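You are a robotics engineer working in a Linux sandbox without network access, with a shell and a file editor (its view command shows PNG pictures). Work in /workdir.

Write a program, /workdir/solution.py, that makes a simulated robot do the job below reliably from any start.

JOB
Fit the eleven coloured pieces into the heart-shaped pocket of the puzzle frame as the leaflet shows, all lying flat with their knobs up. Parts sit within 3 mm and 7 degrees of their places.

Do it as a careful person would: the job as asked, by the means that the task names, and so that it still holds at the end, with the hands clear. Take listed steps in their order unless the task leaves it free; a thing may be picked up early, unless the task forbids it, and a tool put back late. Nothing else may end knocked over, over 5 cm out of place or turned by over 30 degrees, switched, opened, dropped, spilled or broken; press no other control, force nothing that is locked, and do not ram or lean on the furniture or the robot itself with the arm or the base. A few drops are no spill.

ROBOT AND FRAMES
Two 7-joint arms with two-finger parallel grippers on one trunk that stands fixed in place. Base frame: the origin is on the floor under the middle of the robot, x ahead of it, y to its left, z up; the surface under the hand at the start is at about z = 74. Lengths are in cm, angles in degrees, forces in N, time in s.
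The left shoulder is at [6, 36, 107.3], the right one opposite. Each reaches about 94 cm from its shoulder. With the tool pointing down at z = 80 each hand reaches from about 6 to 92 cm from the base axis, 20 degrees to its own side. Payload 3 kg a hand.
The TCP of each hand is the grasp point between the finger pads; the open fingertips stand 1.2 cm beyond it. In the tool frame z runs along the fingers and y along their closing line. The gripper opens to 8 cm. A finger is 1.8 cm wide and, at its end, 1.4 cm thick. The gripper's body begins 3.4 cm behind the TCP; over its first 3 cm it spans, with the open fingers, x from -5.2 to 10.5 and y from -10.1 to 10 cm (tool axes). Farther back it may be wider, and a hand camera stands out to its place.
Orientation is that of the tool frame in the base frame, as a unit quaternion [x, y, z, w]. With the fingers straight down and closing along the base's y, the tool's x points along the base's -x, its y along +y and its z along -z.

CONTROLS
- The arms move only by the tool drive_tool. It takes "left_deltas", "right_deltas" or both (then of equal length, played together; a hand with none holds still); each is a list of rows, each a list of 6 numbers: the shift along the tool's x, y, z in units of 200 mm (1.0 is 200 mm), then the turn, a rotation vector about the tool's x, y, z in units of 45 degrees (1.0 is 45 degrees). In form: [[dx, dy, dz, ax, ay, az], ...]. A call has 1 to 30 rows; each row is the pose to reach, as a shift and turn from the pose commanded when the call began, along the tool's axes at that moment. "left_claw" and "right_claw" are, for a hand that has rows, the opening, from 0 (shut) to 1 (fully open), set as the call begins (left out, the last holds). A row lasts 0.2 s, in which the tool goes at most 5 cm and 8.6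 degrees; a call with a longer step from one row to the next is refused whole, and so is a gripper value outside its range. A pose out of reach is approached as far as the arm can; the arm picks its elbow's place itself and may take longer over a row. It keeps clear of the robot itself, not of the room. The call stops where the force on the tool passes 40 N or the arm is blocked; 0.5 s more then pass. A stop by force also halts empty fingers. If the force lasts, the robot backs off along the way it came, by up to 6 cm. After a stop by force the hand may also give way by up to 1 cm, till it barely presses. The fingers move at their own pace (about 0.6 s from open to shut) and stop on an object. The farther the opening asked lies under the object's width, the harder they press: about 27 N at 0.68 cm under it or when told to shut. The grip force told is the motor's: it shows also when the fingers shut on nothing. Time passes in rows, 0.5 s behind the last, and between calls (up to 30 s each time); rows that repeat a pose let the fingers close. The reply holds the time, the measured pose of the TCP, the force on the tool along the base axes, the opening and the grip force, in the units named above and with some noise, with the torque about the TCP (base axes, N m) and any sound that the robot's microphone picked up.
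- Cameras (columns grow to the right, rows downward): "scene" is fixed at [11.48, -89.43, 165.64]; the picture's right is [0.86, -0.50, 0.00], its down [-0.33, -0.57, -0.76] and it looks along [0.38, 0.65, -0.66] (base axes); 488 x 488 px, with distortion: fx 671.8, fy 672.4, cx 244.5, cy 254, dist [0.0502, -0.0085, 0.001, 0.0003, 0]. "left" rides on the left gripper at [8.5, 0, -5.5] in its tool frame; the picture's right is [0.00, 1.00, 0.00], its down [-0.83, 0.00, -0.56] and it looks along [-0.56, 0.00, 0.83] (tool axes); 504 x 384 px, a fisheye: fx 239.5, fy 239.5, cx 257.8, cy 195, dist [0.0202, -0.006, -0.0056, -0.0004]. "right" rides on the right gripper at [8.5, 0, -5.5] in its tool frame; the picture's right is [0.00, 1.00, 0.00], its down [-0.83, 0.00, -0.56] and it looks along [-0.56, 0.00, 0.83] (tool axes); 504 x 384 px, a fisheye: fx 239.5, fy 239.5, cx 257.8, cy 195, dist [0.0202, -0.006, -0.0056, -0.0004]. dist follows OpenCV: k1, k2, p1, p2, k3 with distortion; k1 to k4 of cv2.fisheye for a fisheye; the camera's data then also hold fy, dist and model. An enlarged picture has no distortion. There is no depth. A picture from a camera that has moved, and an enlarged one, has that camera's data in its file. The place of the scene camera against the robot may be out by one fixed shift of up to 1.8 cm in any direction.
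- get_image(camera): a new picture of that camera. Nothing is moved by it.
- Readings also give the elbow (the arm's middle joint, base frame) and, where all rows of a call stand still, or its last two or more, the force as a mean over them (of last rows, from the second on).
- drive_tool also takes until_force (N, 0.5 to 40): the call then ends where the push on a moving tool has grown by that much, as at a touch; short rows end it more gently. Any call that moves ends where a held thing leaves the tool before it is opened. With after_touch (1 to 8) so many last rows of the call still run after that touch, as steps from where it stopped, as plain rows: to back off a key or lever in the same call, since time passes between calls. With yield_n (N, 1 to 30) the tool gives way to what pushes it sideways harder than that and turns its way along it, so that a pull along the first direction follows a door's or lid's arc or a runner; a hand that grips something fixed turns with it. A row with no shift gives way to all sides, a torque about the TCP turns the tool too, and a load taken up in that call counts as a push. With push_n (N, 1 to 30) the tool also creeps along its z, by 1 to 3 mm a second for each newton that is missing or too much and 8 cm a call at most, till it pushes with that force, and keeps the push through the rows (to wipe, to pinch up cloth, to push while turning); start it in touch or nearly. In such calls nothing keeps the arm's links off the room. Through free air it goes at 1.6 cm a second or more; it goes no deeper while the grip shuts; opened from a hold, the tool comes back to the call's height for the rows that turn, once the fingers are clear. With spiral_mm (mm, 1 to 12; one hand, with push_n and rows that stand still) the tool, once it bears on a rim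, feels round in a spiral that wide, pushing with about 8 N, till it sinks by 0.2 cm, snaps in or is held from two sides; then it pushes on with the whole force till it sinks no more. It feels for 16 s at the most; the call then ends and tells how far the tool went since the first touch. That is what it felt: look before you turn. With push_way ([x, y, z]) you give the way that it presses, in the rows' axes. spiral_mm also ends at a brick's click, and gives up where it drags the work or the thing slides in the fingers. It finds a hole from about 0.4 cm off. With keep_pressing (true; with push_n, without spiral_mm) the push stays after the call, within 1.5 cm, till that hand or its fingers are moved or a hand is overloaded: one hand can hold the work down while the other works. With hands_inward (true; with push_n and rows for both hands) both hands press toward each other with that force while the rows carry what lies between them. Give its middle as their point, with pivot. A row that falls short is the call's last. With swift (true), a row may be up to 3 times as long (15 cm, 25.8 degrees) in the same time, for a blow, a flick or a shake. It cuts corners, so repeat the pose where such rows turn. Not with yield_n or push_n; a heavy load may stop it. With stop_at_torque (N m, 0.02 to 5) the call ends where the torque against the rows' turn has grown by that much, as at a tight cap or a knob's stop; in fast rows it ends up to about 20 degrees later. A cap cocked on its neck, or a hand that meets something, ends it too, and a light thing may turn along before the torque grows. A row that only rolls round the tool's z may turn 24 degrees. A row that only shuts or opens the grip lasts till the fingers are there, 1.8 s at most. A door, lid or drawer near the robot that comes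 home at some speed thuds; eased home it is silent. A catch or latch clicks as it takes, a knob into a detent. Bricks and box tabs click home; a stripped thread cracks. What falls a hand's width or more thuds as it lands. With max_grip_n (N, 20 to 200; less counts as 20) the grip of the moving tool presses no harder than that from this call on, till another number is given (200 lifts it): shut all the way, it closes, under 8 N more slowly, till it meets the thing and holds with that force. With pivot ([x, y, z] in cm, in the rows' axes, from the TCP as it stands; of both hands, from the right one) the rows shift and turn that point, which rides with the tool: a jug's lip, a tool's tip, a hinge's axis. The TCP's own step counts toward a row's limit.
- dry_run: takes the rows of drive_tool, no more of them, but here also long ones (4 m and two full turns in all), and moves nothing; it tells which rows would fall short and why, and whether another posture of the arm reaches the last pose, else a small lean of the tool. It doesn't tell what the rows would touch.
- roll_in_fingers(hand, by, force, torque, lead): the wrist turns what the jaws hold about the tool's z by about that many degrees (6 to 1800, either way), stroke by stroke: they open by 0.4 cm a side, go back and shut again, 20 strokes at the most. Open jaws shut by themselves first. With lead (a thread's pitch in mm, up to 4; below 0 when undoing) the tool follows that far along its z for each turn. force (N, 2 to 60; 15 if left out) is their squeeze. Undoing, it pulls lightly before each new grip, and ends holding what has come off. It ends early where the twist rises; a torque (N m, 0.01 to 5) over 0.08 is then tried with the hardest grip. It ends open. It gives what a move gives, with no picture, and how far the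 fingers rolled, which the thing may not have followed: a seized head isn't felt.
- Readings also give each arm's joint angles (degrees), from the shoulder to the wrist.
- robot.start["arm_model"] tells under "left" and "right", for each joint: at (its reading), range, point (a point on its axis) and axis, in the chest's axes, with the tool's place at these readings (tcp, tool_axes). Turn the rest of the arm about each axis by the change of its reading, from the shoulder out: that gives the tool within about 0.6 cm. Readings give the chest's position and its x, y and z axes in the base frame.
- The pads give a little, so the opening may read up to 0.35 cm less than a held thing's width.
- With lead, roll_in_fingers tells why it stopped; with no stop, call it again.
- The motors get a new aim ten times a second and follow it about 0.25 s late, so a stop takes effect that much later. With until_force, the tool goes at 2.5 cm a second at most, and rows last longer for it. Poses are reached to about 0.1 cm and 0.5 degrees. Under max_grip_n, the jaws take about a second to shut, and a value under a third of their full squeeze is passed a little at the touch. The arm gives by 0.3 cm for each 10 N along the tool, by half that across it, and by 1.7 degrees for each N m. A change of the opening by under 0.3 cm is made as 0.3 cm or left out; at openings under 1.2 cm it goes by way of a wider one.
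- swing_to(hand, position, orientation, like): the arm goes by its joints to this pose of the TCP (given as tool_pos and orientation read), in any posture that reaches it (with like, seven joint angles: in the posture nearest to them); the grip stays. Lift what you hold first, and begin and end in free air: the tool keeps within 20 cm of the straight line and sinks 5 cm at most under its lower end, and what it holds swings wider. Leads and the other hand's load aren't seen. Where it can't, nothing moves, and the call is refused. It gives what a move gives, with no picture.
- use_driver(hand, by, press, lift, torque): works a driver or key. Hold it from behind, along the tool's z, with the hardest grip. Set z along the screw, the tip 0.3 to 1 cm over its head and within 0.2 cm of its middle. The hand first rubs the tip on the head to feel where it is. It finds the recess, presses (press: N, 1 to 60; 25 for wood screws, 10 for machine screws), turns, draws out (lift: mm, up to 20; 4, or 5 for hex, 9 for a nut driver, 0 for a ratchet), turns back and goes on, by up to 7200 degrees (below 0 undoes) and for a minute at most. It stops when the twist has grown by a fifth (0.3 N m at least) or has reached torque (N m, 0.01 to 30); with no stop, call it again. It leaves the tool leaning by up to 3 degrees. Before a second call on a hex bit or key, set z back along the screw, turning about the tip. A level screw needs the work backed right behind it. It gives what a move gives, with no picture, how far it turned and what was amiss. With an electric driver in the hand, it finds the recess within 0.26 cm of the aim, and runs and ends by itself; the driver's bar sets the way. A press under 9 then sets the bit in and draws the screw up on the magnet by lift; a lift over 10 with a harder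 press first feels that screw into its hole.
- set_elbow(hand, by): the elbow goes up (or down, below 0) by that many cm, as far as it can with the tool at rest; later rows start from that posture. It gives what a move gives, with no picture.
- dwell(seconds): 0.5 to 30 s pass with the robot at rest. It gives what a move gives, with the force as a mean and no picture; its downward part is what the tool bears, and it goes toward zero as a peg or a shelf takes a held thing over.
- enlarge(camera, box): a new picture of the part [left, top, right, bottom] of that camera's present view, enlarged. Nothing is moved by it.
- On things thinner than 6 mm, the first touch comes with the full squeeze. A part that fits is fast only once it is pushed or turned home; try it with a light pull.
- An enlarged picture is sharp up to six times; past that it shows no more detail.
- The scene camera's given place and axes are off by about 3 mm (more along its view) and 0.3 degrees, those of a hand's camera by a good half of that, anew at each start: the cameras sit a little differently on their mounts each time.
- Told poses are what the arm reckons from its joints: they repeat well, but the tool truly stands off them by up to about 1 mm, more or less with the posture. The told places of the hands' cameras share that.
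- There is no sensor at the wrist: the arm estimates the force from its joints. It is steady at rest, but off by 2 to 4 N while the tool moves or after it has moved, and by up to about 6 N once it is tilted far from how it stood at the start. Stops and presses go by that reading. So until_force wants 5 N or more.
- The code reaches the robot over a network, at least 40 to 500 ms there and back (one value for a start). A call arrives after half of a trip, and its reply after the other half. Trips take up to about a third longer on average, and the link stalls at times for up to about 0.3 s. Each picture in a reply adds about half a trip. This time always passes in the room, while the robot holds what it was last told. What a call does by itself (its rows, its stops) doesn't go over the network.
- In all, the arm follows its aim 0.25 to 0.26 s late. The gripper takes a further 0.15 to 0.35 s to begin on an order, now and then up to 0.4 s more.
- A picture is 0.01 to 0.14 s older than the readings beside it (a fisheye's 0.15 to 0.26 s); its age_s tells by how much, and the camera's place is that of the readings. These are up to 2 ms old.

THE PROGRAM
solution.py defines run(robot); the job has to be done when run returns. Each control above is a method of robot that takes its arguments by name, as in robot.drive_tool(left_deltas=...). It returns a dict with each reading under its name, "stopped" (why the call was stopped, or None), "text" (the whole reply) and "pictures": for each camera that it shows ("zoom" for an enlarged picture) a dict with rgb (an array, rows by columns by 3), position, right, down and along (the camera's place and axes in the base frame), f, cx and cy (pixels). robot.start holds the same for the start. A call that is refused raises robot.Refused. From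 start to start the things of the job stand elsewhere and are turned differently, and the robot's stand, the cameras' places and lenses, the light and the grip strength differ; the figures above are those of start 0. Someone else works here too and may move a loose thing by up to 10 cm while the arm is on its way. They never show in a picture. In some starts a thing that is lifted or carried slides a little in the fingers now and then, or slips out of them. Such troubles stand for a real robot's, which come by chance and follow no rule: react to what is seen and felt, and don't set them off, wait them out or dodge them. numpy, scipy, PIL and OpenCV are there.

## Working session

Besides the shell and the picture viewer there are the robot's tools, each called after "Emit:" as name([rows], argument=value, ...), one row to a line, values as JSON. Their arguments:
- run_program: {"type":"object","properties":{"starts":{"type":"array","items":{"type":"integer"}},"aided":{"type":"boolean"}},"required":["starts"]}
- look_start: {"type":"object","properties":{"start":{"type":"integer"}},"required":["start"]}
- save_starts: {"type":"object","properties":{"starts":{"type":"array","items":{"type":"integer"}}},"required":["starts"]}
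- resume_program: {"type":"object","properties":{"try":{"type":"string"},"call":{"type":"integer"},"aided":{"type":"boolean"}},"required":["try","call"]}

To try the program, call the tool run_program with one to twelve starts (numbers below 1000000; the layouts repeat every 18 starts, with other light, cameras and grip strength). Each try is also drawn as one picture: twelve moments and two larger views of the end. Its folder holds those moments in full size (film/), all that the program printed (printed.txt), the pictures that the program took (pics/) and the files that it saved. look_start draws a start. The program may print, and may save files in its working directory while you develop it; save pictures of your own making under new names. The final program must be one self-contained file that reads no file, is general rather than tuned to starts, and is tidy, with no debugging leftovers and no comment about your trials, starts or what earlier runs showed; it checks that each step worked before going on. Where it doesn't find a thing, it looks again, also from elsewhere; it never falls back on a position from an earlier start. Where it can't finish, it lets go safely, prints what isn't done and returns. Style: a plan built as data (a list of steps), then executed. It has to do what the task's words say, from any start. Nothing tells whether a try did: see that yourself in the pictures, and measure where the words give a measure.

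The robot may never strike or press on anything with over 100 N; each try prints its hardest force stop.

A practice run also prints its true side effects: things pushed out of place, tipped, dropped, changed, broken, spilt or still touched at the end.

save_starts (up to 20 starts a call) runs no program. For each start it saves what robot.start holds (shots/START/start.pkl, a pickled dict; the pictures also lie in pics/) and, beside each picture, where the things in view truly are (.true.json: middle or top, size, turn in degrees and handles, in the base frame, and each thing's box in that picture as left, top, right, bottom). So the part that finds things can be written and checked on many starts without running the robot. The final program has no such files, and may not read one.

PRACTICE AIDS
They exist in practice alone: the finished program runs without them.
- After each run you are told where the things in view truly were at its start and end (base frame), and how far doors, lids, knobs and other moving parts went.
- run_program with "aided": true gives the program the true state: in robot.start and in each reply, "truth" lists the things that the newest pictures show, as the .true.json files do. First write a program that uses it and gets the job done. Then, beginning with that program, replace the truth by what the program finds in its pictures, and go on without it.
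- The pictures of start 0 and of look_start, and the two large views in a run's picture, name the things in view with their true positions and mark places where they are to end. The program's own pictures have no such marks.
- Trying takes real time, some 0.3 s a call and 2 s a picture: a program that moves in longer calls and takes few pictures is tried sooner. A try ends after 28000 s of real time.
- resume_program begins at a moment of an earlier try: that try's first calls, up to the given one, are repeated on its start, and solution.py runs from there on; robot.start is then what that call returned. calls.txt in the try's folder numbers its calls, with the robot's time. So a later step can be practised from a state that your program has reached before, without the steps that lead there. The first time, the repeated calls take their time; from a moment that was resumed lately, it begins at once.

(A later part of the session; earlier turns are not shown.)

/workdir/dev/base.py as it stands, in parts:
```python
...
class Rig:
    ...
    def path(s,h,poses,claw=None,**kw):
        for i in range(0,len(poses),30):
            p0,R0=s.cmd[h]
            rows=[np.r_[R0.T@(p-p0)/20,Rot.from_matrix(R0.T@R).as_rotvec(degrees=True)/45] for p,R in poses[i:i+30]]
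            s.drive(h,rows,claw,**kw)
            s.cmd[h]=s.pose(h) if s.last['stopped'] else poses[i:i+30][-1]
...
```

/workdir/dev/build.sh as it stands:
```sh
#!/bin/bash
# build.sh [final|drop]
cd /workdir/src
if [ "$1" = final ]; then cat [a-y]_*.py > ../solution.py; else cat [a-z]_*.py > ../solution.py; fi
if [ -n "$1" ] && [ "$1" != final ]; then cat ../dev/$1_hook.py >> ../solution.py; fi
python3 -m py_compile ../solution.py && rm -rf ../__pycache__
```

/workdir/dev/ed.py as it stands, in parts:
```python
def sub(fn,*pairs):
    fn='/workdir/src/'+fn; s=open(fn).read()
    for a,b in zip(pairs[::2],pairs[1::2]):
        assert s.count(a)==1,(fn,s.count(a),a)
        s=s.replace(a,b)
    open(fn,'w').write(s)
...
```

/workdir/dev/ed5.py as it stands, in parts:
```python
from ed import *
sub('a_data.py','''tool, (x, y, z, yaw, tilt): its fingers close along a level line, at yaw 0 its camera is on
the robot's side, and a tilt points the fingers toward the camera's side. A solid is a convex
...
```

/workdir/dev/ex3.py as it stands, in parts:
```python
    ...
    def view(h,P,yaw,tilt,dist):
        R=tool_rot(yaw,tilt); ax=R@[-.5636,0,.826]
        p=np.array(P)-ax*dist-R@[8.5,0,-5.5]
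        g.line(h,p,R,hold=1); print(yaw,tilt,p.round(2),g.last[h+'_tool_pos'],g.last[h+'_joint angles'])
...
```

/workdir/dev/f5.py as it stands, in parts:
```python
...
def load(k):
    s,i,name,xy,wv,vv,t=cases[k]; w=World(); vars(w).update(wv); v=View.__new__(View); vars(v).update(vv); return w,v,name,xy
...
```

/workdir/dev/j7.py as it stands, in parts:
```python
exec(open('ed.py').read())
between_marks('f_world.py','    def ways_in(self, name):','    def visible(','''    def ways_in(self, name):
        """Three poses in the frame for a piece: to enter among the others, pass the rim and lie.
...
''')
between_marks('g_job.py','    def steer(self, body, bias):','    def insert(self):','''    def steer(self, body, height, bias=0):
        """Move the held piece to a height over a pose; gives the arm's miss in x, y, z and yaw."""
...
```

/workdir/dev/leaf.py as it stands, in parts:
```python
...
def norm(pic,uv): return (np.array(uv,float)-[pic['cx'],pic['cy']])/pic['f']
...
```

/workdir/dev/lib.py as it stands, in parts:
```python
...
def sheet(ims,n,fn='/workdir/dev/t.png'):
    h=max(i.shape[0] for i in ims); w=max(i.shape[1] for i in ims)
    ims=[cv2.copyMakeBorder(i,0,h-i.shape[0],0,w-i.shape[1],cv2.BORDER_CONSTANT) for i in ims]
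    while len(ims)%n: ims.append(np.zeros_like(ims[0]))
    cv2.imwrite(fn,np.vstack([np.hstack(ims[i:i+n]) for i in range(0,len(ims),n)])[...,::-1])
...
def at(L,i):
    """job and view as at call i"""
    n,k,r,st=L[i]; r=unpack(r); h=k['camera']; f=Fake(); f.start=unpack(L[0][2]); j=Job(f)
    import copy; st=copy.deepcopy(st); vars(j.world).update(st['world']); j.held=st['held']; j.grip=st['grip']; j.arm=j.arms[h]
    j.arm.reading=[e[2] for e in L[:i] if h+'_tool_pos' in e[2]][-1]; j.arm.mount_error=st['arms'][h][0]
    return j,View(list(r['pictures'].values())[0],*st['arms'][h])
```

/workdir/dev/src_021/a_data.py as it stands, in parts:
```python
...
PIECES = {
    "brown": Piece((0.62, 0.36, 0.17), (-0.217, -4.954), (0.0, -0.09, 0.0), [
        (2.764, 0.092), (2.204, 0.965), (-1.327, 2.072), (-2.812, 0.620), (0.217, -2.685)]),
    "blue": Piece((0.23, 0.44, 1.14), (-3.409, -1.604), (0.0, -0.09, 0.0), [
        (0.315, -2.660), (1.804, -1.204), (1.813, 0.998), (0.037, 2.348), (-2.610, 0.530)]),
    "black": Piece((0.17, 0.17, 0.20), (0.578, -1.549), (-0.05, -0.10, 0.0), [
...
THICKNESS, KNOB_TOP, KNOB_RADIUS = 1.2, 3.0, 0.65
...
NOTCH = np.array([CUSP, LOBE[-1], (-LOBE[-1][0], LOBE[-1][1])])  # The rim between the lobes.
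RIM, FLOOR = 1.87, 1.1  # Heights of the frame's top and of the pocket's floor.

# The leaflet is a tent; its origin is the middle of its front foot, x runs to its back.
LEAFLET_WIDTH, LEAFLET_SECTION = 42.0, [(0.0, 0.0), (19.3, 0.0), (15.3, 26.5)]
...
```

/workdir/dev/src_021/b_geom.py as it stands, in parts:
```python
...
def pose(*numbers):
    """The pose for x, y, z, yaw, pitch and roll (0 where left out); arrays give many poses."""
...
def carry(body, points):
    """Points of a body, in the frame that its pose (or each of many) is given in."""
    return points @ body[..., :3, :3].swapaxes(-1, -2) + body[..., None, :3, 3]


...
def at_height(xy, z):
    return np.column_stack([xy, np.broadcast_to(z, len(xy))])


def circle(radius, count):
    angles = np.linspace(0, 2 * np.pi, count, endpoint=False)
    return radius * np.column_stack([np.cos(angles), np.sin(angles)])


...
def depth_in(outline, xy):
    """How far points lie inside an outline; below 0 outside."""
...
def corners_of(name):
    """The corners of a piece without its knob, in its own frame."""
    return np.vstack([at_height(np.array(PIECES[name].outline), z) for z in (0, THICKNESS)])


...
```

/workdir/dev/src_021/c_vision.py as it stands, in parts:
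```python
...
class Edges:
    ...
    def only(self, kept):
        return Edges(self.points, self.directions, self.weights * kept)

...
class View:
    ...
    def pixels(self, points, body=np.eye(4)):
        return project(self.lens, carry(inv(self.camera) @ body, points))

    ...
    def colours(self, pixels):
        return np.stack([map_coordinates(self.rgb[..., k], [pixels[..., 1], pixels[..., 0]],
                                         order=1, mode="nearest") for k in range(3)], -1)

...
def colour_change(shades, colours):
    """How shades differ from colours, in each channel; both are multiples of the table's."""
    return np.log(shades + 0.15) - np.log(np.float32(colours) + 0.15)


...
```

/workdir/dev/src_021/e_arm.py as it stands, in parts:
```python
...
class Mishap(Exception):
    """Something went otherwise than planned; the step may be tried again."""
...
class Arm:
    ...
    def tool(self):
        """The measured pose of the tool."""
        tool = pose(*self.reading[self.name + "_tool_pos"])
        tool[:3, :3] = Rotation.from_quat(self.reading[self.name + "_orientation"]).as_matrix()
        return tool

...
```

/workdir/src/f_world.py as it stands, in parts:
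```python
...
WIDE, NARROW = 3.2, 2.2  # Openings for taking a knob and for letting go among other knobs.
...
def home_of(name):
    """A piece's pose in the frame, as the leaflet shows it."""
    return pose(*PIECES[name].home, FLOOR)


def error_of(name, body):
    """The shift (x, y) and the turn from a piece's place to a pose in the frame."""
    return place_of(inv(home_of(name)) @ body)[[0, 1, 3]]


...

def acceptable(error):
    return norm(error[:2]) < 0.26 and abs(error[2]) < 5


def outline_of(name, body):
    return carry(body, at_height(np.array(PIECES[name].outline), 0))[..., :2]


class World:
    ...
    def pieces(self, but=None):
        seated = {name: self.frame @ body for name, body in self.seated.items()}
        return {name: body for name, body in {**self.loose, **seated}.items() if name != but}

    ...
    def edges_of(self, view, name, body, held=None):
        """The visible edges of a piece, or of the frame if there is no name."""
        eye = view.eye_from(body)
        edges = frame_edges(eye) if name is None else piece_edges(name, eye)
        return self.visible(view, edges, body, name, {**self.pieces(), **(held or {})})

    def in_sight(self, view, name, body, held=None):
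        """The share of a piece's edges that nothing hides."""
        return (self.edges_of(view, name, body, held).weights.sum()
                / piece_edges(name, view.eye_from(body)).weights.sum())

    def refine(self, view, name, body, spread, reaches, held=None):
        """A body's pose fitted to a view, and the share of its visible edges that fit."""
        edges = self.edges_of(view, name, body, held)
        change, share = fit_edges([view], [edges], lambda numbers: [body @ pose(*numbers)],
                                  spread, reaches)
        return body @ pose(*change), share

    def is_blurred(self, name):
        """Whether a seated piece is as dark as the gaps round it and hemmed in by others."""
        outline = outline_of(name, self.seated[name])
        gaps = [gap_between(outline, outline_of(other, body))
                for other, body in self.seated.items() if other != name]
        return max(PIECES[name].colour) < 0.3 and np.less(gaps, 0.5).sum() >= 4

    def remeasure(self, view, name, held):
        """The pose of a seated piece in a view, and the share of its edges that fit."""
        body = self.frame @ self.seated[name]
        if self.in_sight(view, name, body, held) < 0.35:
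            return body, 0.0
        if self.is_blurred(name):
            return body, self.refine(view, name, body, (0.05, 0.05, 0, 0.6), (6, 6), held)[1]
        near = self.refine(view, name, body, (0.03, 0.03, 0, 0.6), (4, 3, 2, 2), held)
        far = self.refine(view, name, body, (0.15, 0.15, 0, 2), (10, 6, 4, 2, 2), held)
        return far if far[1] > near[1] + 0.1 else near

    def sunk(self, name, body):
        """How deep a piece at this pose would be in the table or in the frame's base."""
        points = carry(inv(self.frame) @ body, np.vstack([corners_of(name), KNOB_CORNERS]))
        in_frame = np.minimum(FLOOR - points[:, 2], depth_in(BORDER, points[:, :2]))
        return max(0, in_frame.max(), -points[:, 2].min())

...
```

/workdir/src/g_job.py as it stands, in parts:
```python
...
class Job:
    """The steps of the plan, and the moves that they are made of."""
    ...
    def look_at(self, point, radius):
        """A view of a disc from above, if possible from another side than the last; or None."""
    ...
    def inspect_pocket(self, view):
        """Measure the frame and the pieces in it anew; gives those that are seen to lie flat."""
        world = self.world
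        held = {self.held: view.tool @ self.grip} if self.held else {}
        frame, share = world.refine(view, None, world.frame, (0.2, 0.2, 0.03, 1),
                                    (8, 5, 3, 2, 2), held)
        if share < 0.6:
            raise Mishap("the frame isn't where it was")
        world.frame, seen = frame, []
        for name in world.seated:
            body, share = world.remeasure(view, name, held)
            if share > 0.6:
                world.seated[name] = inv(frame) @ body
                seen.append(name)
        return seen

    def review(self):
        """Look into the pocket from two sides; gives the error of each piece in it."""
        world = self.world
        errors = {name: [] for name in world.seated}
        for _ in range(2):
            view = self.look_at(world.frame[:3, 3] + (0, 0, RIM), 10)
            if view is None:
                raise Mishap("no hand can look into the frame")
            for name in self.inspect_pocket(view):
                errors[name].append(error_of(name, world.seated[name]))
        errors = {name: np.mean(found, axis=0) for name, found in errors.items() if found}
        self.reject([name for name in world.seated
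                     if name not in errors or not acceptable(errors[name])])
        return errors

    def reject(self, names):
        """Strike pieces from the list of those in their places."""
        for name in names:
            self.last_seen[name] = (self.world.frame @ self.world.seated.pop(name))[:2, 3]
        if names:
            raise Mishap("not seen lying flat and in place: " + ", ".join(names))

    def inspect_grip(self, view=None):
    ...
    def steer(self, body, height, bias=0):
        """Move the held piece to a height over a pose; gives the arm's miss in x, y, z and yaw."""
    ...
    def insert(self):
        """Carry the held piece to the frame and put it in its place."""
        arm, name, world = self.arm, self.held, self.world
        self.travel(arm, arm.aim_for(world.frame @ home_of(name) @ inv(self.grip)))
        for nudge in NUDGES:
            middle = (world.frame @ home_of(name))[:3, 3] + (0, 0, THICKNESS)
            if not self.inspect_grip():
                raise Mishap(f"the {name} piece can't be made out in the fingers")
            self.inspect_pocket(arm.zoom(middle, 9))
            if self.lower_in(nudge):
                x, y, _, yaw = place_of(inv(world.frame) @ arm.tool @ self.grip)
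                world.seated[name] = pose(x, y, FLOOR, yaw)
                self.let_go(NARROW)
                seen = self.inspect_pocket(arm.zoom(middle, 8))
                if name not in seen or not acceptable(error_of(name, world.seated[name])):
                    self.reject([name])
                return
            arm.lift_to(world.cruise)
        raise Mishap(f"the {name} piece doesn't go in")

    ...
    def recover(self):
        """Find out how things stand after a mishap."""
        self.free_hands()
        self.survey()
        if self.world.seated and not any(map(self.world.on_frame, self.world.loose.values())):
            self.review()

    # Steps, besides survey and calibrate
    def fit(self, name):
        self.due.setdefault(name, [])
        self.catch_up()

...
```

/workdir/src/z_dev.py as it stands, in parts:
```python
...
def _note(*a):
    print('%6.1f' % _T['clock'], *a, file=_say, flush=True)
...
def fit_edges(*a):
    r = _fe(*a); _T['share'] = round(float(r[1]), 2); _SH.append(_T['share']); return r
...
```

```bash
cd /workdir; cp -r src dev/src_028; python3 - <<'E'
import sys; sys.path.insert(0,'dev')
from ed import sub
sub('a_data.py', '''RIM, FLOOR = 1.87, 1.1  # Heights of the frame's top and of the pocket's floor.
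''', '''RIM, FLOOR = 1.87, 1.1  # Heights of the frame's top and of the pocket's floor.
FLOOR_COLOUR = (0.58, 0.59, 0.66)
''')
sub('f_world.py', '''def acceptable(error):''', '''def is_dark(name):
    """Whether a piece is as dark as the gaps between the pieces."""
    return max(PIECES[name].colour) < 0.3


def acceptable(error):''')
sub('f_world.py', '''    def refine(self, view, name, body, spread, reaches, held=None):
        """A body's pose fitted to a view, and the share of its visible edges that fit."""
        edges = self.edges_of(view, name, body, held)
''', '''    def clear_edges(self, view, name, body, held=None):
        """The visible edges of a body, but for those where a dark, seated piece borders a gap."""
        edges = self.edges_of(view, name, body, held)
        if name in self.seated and is_dark(name):
            for other in self.seated.keys() - {name}:
                points = carry(self.seated[name], edges.points)[:, :2]
                edges = edges.only(depth_in(outline_of(other, self.seated[other]), points) < -0.4)
        return edges

    def refine(self, view, name, body, spread, reaches, held=None):
        """A body's pose fitted to a view, and the share of its clear edges that fit."""
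        edges = self.clear_edges(view, name, body, held)
''')
sub('f_world.py', '''        """Whether a seated piece is as dark as the gaps round it and hemmed in by others."""
''', '''        """Whether a seated piece is dark and hemmed in, so that only its neighbours place it."""
''')
sub('f_world.py', '''        return max(PIECES[name].colour) < 0.3 and np.less(gaps, 0.5).sum() >= 4
''', '''        return is_dark(name) and np.less(gaps, 0.5).sum() >= 4
''')
sub('f_world.py', '''            return body, self.refine(view, name, body, (0.05, 0.05, 0, 0.6), (6, 6), held)[1]
''', '''            return body, 1.0
''')
sub('f_world.py', '''    def sunk(self, name, body):''', '''    def present(self, view, names, held):
        """Those of these seated pieces whose places show their colour rather than the floor's."""
        shades = {}
        for name in names:
            body = self.frame @ self.seated[name]
            face = self.edges_of(view, name, body, held).points * (0.8, 0.8, 1)
            shades[name] = np.median(view.colours(view.pixels(face, body)), axis=0)

        def unlikeness(name, colour):
            light = np.median([(shades[each] + 1) / PIECES[each].colour for each in names], axis=0)
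            return norm(colour_change(shades[name] / light, colour))

        return [name for name in names
                if unlikeness(name, PIECES[name].colour) < unlikeness(name, FLOOR_COLOUR)]

    def lies_flat(self, name, views, frames):
        """Whether a seated piece is down on the floor, by views and the frame's pose in each."""
        if self.is_blurred(name):
            return True
        bodies = np.array(frames) @ self.seated[name]
        edges = [self.clear_edges(view, name, body) for view, body in zip(views, bodies)]
        change, _ = fit_edges(views, edges, lambda numbers: bodies @ pose(*numbers),
                              (0.2, 0.2, 0.3, 2, 5, 5), (12, 8, 5, 3, 2))
        return carry(pose(*change), corners_of(name))[:, 2].max() < THICKNESS + 0.5

    def sunk(self, name, body):''')
sub('g_job.py', '''        """Measure the frame and the pieces in it anew; gives those that are seen to lie flat."""
''', '''        """Measure the frame and the pieces in it anew; gives those that are seen there."""
''')
sub('g_job.py', '''                seen.append(name)
        return seen
''', '''                seen.append(name)
        return world.present(view, seen, held)
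''')
sub('g_job.py', '''        """Look into the pocket from two sides; gives the error of each piece in it."""
        world = self.world
        errors = {name: [] for name in world.seated}
''', '''        """Look into the pocket from two sides; gives the error of each piece in it.

        Pieces that aren't seen lying flat and in place are struck from the list of seated ones.
        """
        world, views, frames = self.world, [], []
        errors = {name: [] for name in world.seated}
''')
sub('g_job.py', '''                errors[name].append(error_of(name, world.seated[name]))
        errors = {name: np.mean(found, axis=0) for name, found in errors.items() if found}
        self.reject([name for name in world.seated
                     if name not in errors or not acceptable(errors[name])])
        return errors

    def reject(self, names):
        """Strike pieces from the list of those in their places."""
        for name in names:
            self.last_seen[name] = (self.world.frame @ self.world.seated.pop(name))[:2, 3]
        if names:
            raise Mishap("not seen lying flat and in place: " + ", ".join(names))
''', '''                errors[name].append(error_of(name, world.seated[name]))
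            views.append(view)
            frames.append(world.frame)
        errors = {name: np.mean(found, axis=0) for name, found in errors.items() if found}
        amiss = [name for name in world.seated if name not in errors
                 or not acceptable(errors[name]) or not world.lies_flat(name, views, frames)]
        for name in amiss:
            self.last_seen[name] = (world.frame @ world.seated.pop(name))[:2, 3]
        if amiss:
            raise Mishap("not seen lying flat and in place: " + ", ".join(amiss))
        return errors
''')
sub('g_job.py', '''                    self.reject([name])
''', '''                    self.review()
''')
E
grep -n "reject\|def corners_of" -A2 src/*.py dev/*_hook.py | head -30
cd dev; cat > k9.py <<'E'
from lib import *
import k5
cases=pickle.load(open('k8_cases.pkl','rb'))
# 1. colour test on every logged pocket view
miss=[]; tot=0; gapsR=[]; after=[]
for nm,L,ip in cases:
    for i in ip:
        j,v=at(L,i); w=j.world; held={j.held:v.tool@j.grip} if j.held else {}
        seen=[]; P=w.present
        def spy(view,names,held): seen.extend(names); return P(view,names,held)
        w.present=spy
        got=j.inspect_pocket(v); tot+=len(seen); miss+=[(nm,i,n,len(seen)) for n in seen if n not in got]
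        if not j.held and L[i-1][0]=='drive_tool' and L[i-2][0]=='drive_tool' and w.seated and any(k.endswith('claw') and abs(x-NARROW/8)<1e-6 for k,x in L[i-2][1].items()):
            n=list(w.seated)[-1]; after.append((nm,n,n in got and acceptable(error_of(n,w.seated[n]))))
        rest=[n for n in PIECES if n not in w.seated]
        if rest and not j.held:
            n=rest[0]; w.seated[n]=home_of(n); seen.clear(); got=j.inspect_pocket(v); gapsR.append((n,n in seen,n in got))
print('colour false alarms',len(miss),'of',tot,miss[:20])
print('after release doubts',[a for a in after if not a[2]],'of',len(after))
for n in PIECES: print(n,'empty gaps',sum(g[0]==n for g in gapsR),'pass edges',sum(g[0]==n and g[1] for g in gapsR),'pass colour too',sum(g[0]==n and g[2] for g in gapsR))
# 2. flatness
rows=[]
for nm,L,a,b in k5.cases:
    j,v=at(L,a); w=j.world; V=[];F=[]
    for i in (a,b): v=at(L,i)[1]; j.inspect_pocket(v); V.append(v); F.append(w.frame)
    for n in w.seated:
        if w.is_blurred(n): continue
        bodies=np.array(F)@w.seated[n]; e=[w.clear_edges(v,n,x) for v,x in zip(V,bodies)]
        ch,_=fit_edges(V,e,lambda q:bodies@pose(*q),(0.2,0.2,0.3,2,5,5),(12,8,5,3,2))
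        rows.append((n,carry(pose(*ch),corners_of(n))[:,2].max()-THICKNESS,w.lies_flat(n,V,F)))
for n in PIECES: print(n,np.percentile([r[1] for r in rows if r[0]==n],[50,95,100]),sum(r[0]==n for r in rows),'rejected',sum(not r[2] for r in rows if r[0]==n))
E
time python3 k9.py
```

```text
src/b_geom.py:134:def corners_of(name):
src/b_geom.py-135-    """The corners of a piece without its knob, in its own frame."""
src/b_geom.py-136-    return np.vstack([at_height(np.array(PIECES[name].outline), z) for z in (0, THICKNESS)])
64
colour false alarms 7 of 4056 [('020_start62', 295, 'purple', 4), ('020_start63', 220, 'pink', 5), ('020_start67', 190, 'brown', 4), ('020_start67', 382, 'brown', 5), ('021_start72', 170, 'pink', 2), ('021_start77', 320, 'white', 5), ('021_start80', 279, 'orange', 3)]
after release doubts [] of 375
brown empty gaps 0 pass edges 0 pass colour too 0
blue empty gaps 42 pass edges 0 pass colour too 0
black empty gaps 48 pass edges 0 pass colour too 0
pink empty gaps 39 pass edges 18 pass colour too 0
orange empty gaps 34 pass edges 2 pass colour too 0
white empty gaps 42 pass edges 0 pass colour too 0
green empty gaps 36 pass edges 1 pass colour too 0
purple empty gaps 38 pass edges 15 pass colour too 0
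teal empty gaps 46 pass edges 8 pass colour too 0
yellow empty gaps 42 pass edges 29 pass colour too 0
red empty gaps 34 pass edges 12 pass colour too 0
brown [0.012 0.148 0.221] 64 rejected 0
blue [0.072 0.178 0.243] 60 rejected 0
black [0.022 0.136 0.153] 6 rejected 0
pink [0.015 0.069 0.125] 51 rejected 0
orange [0.04  0.106 0.146] 51 rejected 0
white [0.042 0.08  0.086] 47 rejected 0
green [0.108 0.269 0.337] 46 rejected 0
purple [0.01  0.091 0.129] 44 rejected 0
teal [0.067 0.182 0.228] 38 rejected 0
yellow [0.023 0.077 0.117] 34 rejected 0
red [0.119 0.301 0.312] 34 rejected 0
real	4m44.080s
user	4m40.963s
sys	0m0.379s
```

```bash
cd /workdir/dev; cat > k10.py <<'E'
from lib import *
cases={c[0]:c for c in pickle.load(open('k8_cases.pkl','rb'))}; ims=[]
for nm,i,n in [('020_start62', 295, 'purple'), ('020_start63', 220, 'pink'), ('020_start67', 190, 'brown'), ('020_start67', 382, 'brown'), ('021_start72', 170, 'pink'), ('021_start77', 320, 'white'), ('021_start80', 279, 'orange')]:
    j,v=at(cases[nm][1],i); w=j.world; held={j.held:v.tool@j.grip} if j.held else {}
    j.inspect_pocket(v); b=w.frame@w.seated[n]; px=v.pixels(w.edges_of(v,n,b,held).points*(.8,.8,1),b)
    im=np.ascontiguousarray(v.rgb.astype(np.uint8)); print(nm,i,n,j.held,np.median(v.colours(px),axis=0))
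    for p in px: cv2.circle(im,tuple(int(x) for x in p),1,(0,255,0),-1)
    ims.append(im)
sheet(ims,4)
E
python3 k10.py
```

```text
020_start62 295 purple None [158.903  84.213 227.779]
020_start63 220 pink green [163.48   89.561 113.889]
020_start67 190 brown None [118.282  74.637  58.127]
020_start67 382 brown red [134.073  88.513  74.295]
021_start72 170 pink orange [253.08  186.429 232.948]
021_start77 320 white None [63.649 66.65  88.649]
021_start80 279 orange teal [88.214 91.741 32.455]
```

View /workdir/dev/t.png

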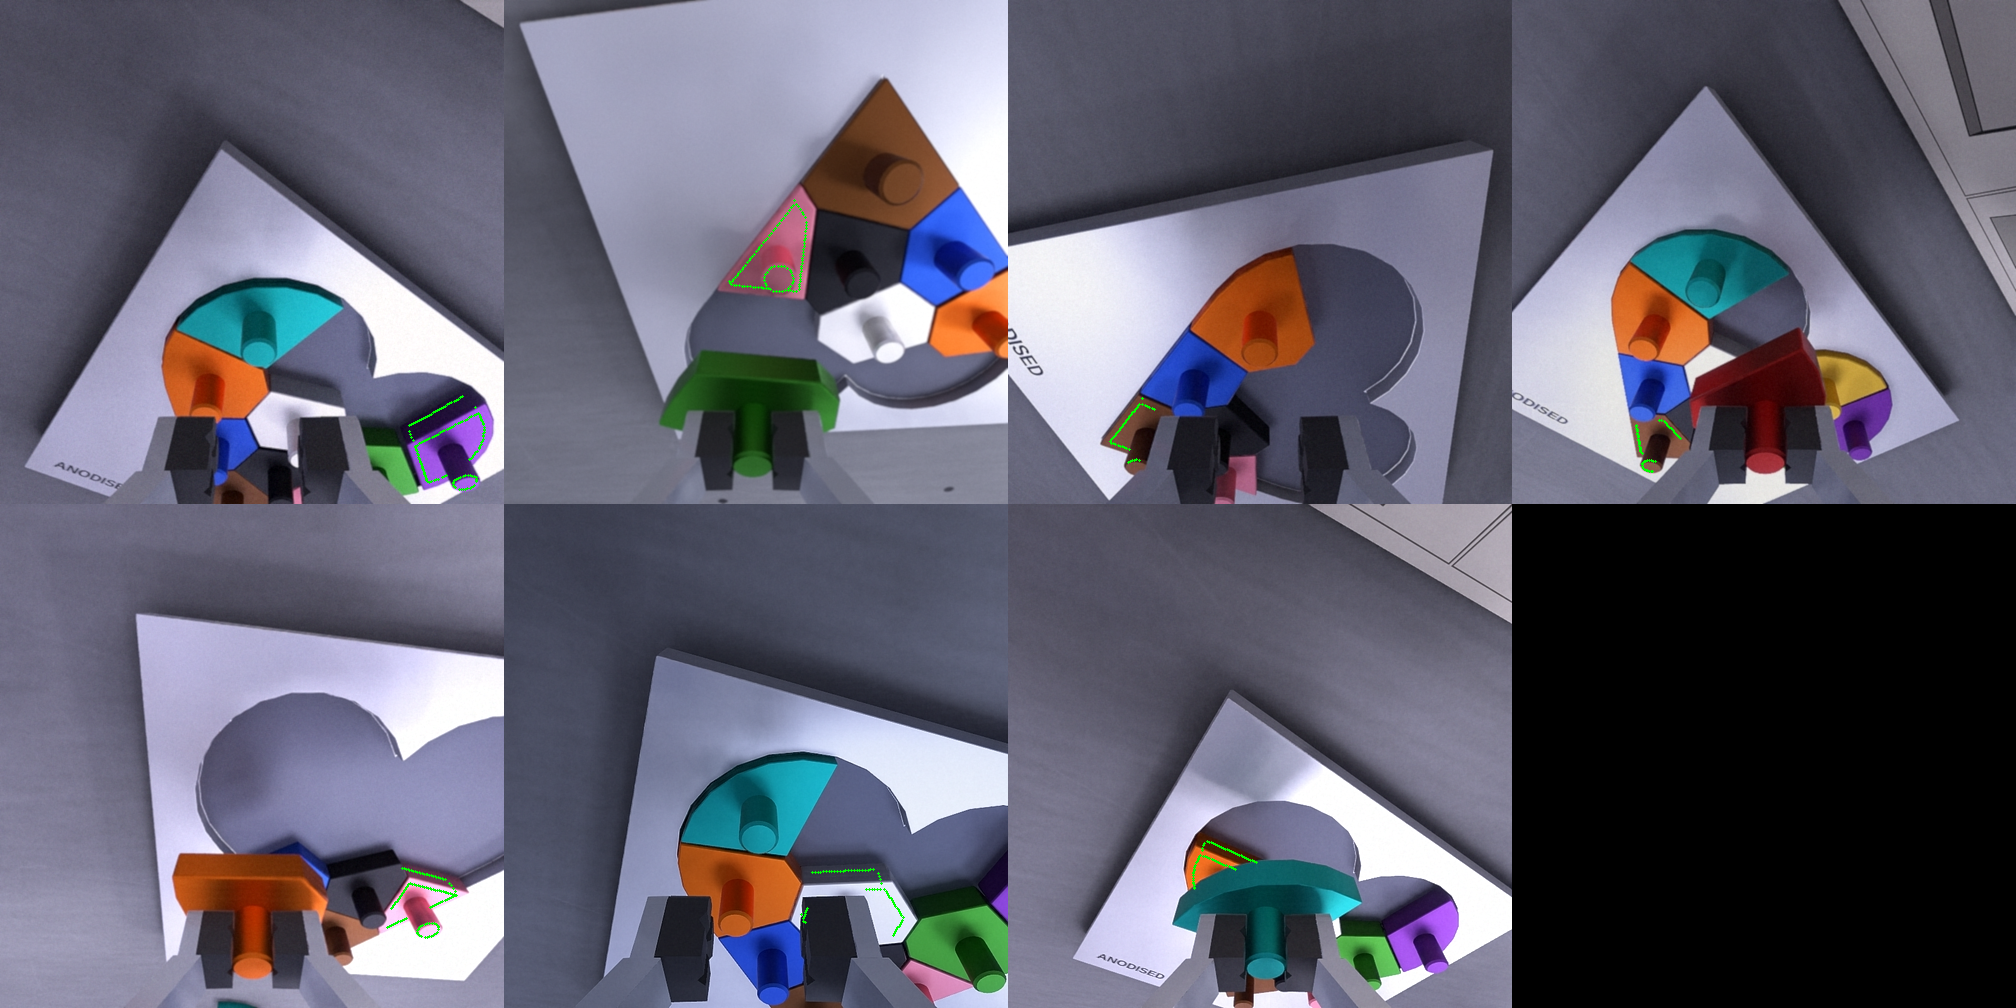

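```bash
cd /workdir/dev; cat > k11.py <<'E'
from lib import *
import os
if not os.path.exists('k11.pkl'):
    cases=pickle.load(open('k8_cases.pkl','rb')); D=[]
    for nm,L,ip in cases:
        for i in ip:
            j,v=at(L,i); w=j.world; held={j.held:v.tool@j.grip} if j.held else {}
            w.frame,_=w.refine(v,None,w.frame,(0.2,0.2,0.03,1),(8,5,3,2,2),held)
            def sh(n):
                b=w.frame@w.seated[n]
                if w.in_sight(v,n,b,held)<.35: return None
                return np.median(v.colours(v.pixels(at_height(.8*w.edges_of(v,n,b,held).points[:,:2],THICKNESS),b)),axis=0)
            S={n:s for n in w.seated if (s:=sh(n)) is not None}; G={}
            for n in [n for n in PIECES if n not in w.seated and n!=j.held][:3]:
                w.seated[n]=home_of(n); s=sh(n); del w.seated[n]
                if s is not None: G[n]=s
            D.append((nm,i,j.held,S,G))
    pickle.dump(D,open('k11.pkl','wb'))
D=pickle.load(open('k11.pkl','rb'))
def ratio(S,n,mode):
    sh=np.array(list(S.values())); co=np.array([PIECES[k].colour for k in S])
    light=sh.sum(0)/co.sum(0) if mode=='sum' else np.median((sh+1)/co,axis=0) if mode=='med' else np.median(sh.sum(1)/co.sum(1))
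    return norm(colour_change(S[n]/light,PIECES[n].colour))/norm(colour_change(S[n]/light,FLOOR_COLOUR))
for mode in('med','sum','scalar'):
    print(mode)
    for n in PIECES:
        p=[ratio(S,n,mode) for _,_,h,S,G in D if n in S and not h]; g=[ratio({**S,n:G[n]},n,mode) for _,_,h,S,G in D if n in G and not h and len(S)>=3]
        print('  %-7s'%n,'present',len(p),np.percentile(p,[50,99,100]).round(2),'empty',len(g),np.percentile(g,[0,2,10,50]).round(2) if g else '')
E
time python3 k11.py
```

```text
med
  brown   present 344 [0.09 0.58 1.01] empty 0 
  blue    present 378 [0.17 0.54 0.68] empty 0 
  black   present 347 [0.08 0.78 1.16] empty 0 
  pink    present 287 [0.22 0.5  0.63] empty 39 [1.54 1.87 2.59 4.81]
  orange  present 271 [0.13 0.42 0.65] empty 60 [2.23 2.5  4.25 9.22]
  white   present 298 [0.16 0.64 0.83] empty 114 [ 2.11  2.89  4.81 13.95]
  green   present 225 [0.09 0.61 0.73] empty 85 [2.22 2.38 2.95 5.14]
  purple  present 189 [0.12 0.91 1.06] empty 82 [1.73 1.77 1.86 4.22]
  teal    present 178 [0.11 0.48 0.81] empty 79 [2.36 2.44 3.22 7.38]
  yellow  present 136 [0.07 0.35 0.38] empty 123 [1.81 2.01 3.4  8.21]
  red     present 102 [0.07 0.16 0.4 ] empty 112 [1.78 3.04 3.57 6.32]
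sum
  brown   present 344 [0.12 0.58 0.94] empty 0 
  blue    present 378 [0.16 0.52 0.71] empty 0 
  black   present 347 [0.11 0.87 1.11] empty 0 
  pink    present 287 [0.25 0.43 0.48] empty 39 [0.57 0.64 0.76 1.21]
  orange  present 271 [0.12 0.38 0.64] empty 60 [1.87 2.02 2.11 2.28]
  white   present 298 [0.13 0.31 0.41] empty 114 [0.72 0.8  0.96 1.69]
  green   present 225 [0.08 0.62 0.74] empty 85 [2.17 2.22 2.36 4.18]
  purple  present 189 [0.13 0.91 0.92] empty 82 [1.71 1.72 1.93 4.97]
  teal    present 178 [0.1  0.36 0.75] empty 79 [2.56 2.72 3.49 8.7 ]
  yellow  present 136 [0.05 0.34 0.41] empty 123 [1.44 1.52 2.45 4.36]
  red     present 102 [0.07 0.26 0.33] empty 112 [3.11 3.58 3.83 5.5 ]
scalar
  brown   present 344 [0.15 0.75 1.66] empty 0 
  blue    present 378 [0.19 0.49 0.57] empty 0 
  black   present 347 [0.12 0.96 1.59] empty 0 
  pink    present 287 [0.29 0.53 0.77] empty 39 [1.77 2.3  2.73 4.38]
  orange  present 271 [0.15 0.49 0.81] empty 60 [ 2.61  3.34  7.05 11.22]
  white   present 298 [0.16 0.53 0.69] empty 114 [2.06 2.92 5.05 9.28]
  green   present 225 [0.16 0.73 0.87] empty 85 [2.68 3.   3.66 6.52]
  purple  present 189 [0.23 0.91 0.92] empty 82 [1.48 1.6  2.05 4.26]
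  teal    present 178 [0.13 0.33 0.74] empty 79 [2.34 2.57 3.38 8.64]
  yellow  present 136 [0.12 0.47 0.53] empty 123 [1.74 1.89 4.01 7.  ]
  red     present 102 [0.11 0.35 0.44] empty 112 [3.5  3.68 4.18 6.18]
real	1m7.632s
user	1m7.328s
sys	0m0.189s
```

```bash
cd /workdir; python3 - <<'E'
import sys; sys.path.insert(0,'dev')
from ed import sub
sub('f_world.py', '''        """Those of these seated pieces whose places show their colour rather than the floor's."""
''', '''        """These seated pieces, less those whose places clearly show the floor's colour."""
''')
sub('f_world.py', '''            face = self.edges_of(view, name, body, held).points * (0.8, 0.8, 1)
''', '''            face = at_height(0.8 * self.edges_of(view, name, body, held).points[:, :2], THICKNESS)
''')
sub('f_world.py', '''< unlikeness(name, FLOOR_COLOUR)]''', '''< 1.5 * unlikeness(name, FLOOR_COLOUR)]''')
sub('g_job.py', '''        """Look into the pocket from two sides; gives the error of each piece in it.
''', '''        """Look into the pocket from two sides or more; gives the error of each piece in it.
''')
sub('g_job.py', '''        for _ in range(2):
            view = self.look_at(world.frame''', '''        while len(views) < (2 if all(errors.values()) else 4):
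            view = self.look_at(world.frame''')
E
dev/build.sh final; diff dev/good_028.py solution.py; awk 'length>100' solution.py; python3 -m pyflakes solution.py 2>&1 | head; cat dev/stress_hook.py dev/drop_hook.py
```

```text
88a89
> FLOOR_COLOUR = (0.58, 0.59, 0.66)
840a842,846
> def is_dark(name):
>     """Whether a piece is as dark as the gaps between the pieces."""
>     return max(PIECES[name].colour) < 0.3
> 
> 
991,992c997,998
<     def refine(self, view, name, body, spread, reaches, held=None):
<         """A body's pose fitted to a view, and the share of its visible edges that fit."""
---
>     def clear_edges(self, view, name, body, held=None):
>         """The visible edges of a body, but for those where a dark, seated piece borders a gap."""
993a1000,1008
>         if name in self.seated and is_dark(name):
>             for other in self.seated.keys() - {name}:
>                 points = carry(self.seated[name], edges.points)[:, :2]
>                 edges = edges.only(depth_in(outline_of(other, self.seated[other]), points) < -0.4)
>         return edges
> 
>     def refine(self, view, name, body, spread, reaches, held=None):
>         """A body's pose fitted to a view, and the share of its clear edges that fit."""
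>         edges = self.clear_edges(view, name, body, held)
999c1014
<         """Whether a seated piece is as dark as the gaps round it and hemmed in by others."""
---
>         """Whether a seated piece is dark and hemmed in, so that only its neighbours place it."""
1003c1018
<         return max(PIECES[name].colour) < 0.3 and np.less(gaps, 0.5).sum() >= 4
---
>         return is_dark(name) and np.less(gaps, 0.5).sum() >= 4
1011c1026
<             return body, self.refine(view, name, body, (0.05, 0.05, 0, 0.6), (6, 6), held)[1]
---
>             return body, 1.0
1015a1031,1055
>     def present(self, view, names, held):
>         """These seated pieces, less those whose places clearly show the floor's colour."""
>         shades = {}
>         for name in names:
>             body = self.frame @ self.seated[name]
>             face = at_height(0.8 * self.edges_of(view, name, body, held).points[:, :2], THICKNESS)
>             shades[name] = np.median(view.colours(view.pixels(face, body)), axis=0)
> 
>         def unlikeness(name, colour):
>             light = np.median([(shades[each] + 1) / PIECES[each].colour for each in names], axis=0)
>             return norm(colour_change(shades[name] / light, colour))
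> 
>         return [name for name in names
>                 if unlikeness(name, PIECES[name].colour) < 1.5 * unlikeness(name, FLOOR_COLOUR)]
> 
>     def lies_flat(self, name, views, frames):
>         """Whether a seated piece is down on the floor, by views and the frame's pose in each."""
>         if self.is_blurred(name):
>             return True
>         bodies = np.array(frames) @ self.seated[name]
>         edges = [self.clear_edges(view, name, body) for view, body in zip(views, bodies)]
>         change, _ = fit_edges(views, edges, lambda numbers: bodies @ pose(*numbers),
>                               (0.2, 0.2, 0.3, 2, 5, 5), (12, 8, 5, 3, 2))
>         return carry(pose(*change), corners_of(name))[:, 2].max() < THICKNESS + 0.5
> 
1279c1319
<         """Measure the frame and the pieces in it anew; gives those that are seen to lie flat."""
---
>         """Measure the frame and the pieces in it anew; gives those that are seen there."""
1292c1332
<         return seen
---
>         return world.present(view, seen, held)
1295,1296c1335,1339
<         """Look into the pocket from two sides; gives the error of each piece in it."""
<         world = self.world
---
>         """Look into the pocket from two sides or more; gives the error of each piece in it.
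> 
>         Pieces that aren't seen lying flat and in place are struck from the list of seated ones.
>         """
>         world, views, frames = self.world, [], []
1298c1341
<         for _ in range(2):
---
>         while len(views) < (2 if all(errors.values()) else 4):
1303a1347,1348
>             views.append(view)
>             frames.append(world.frame)
1305,1306c1350,1355
<         self.reject([name for name in world.seated
<                      if name not in errors or not acceptable(errors[name])])
---
>         amiss = [name for name in world.seated if name not in errors
>                  or not acceptable(errors[name]) or not world.lies_flat(name, views, frames)]
>         for name in amiss:
>             self.last_seen[name] = (world.frame @ world.seated.pop(name))[:2, 3]
>         if amiss:
>             raise Mishap("not seen lying flat and in place: " + ", ".join(amiss))
1309,1315d1357
<     def reject(self, names):
<         """Strike pieces from the list of those in their places."""
<         for name in names:
<             self.last_seen[name] = (self.world.frame @ self.world.seated.pop(name))[:2, 3]
<         if names:
<             raise Mishap("not seen lying flat and in place: " + ", ".join(names))
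< 
1569c1611
<                     self.reject([name])
---
>                     self.review()
python3.13: No module named pyflakes

_rng = np.random.default_rng()
for _n in ('brown', 'blue', 'black', 'pink', 'orange', 'white', 'green', 'purple', 'teal', 'yellow'):
    PIECES[_n] = PIECES[_n]._replace(snug=(_rng.uniform(-.1, .1), _rng.uniform(-.02, .1), _rng.uniform(-1.5, 1.5)))


# ======================= recovery practice (development only) =======================
_ins = Job.insert; _dropped = set()
def _drop_insert(s):
    rng = np.random.default_rng(int(abs(s.arm.command[:3, 3].sum()) * 1000))
    if s.held in _dropped: return _ins(s)
    _dropped.add(s.held)
    arm = s.arm; goal = arm.aim_for(s.world.frame @ home_of(s.held) @ inv(s.grip)); goal[2] = s.world.cruise
    way = unit(arm.aim[:2] - goal[:2]); start = goal.copy(); start[:2] += way * rng.choice([0.5, 3, 6, 9, 12, 15]); start[3] += np.clip(arm.aim[3] - goal[3], -60, 60) * rng.random() * norm(start - goal) / 15
    if rng.random() < .6:
        start[2] += 3; goal[2] += 3; start[4:] += (rng.uniform(0, 45) - goal[4], rng.choice([-1, 1]) * rng.uniform(15, 35)); goal[4:] = start[4:]
    if not s.can_visit(arm, [start, goal]): return _ins(s)
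    s.travel(arm, start); _note('DROP', s.held, norm(start[:2] - goal[:2]), start[4:])
    arm.move(goal, opening=2.0); arm.set_fingers(0); s.feel_grip()
Job.insert = _drop_insert
_sv = Job.survey
def _sv_abort(s):
    try: _sv(s)
    except Impasse as e:
        if 'not found' in str(e): raise RuntimeError(str(e))
        raise
Job.survey = _sv_abort
```

```bash
cd /workdir; cat > dev/edge_hook.py <<'E'


# ======================= check practice (development only): let some pieces go on the rim =======================
_low = Job.lower_in; _spoilt = set()
def _edge_lower(s, nudge):
    n = s.held
    if n in _spoilt or n not in ('blue', 'pink', 'orange', 'purple', 'yellow', 'red'): return _low(s, nudge)
    _spoilt.add(n); rng = np.random.default_rng(int(abs(s.arm.command[:3, 3].sum()) * 1000))
    out = {'blue': (-.74, -.68), 'pink': (.74, -.68), 'orange': (-.85, -.5), 'purple': (.8, .6), 'yellow': (-.3, .95), 'red': (.3, .95)}[n]
    body = s.world.frame @ pose(*np.multiply(out, rng.uniform(.2, .3))) @ home_of(n)
    for h in (1.9, 1.35, 1.0, 0.87): s.steer(body, h)
    _note('EDGE', n); return True
Job.lower_in = _edge_lower
def _truth(tag):
    t = [e[2] for e in _LOG if e[2].get('truth')][-1]['truth']
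    _note('TRUTH', tag, [(p['size'][:2], p['centre'][2], p.get('tilt')) for p in t if p['name'] == 'puzzle piece' and p['centre'][2] > 76 and (p['centre'][2] != 76.6 or p.get('tilt'))])
_ipk = Job.inspect_pocket
def _ipk2(s, view):
    r = _ipk(s, view)
    if not s.held and s.world.seated:
        n = list(s.world.seated)[-1]; _truth((n, n in r, 'one view flat', s.world.lies_flat(n, [view], [s.world.frame])))
    return r
Job.inspect_pocket = _ipk2
E
dev/build.sh edge
```

```text
(no output)
```

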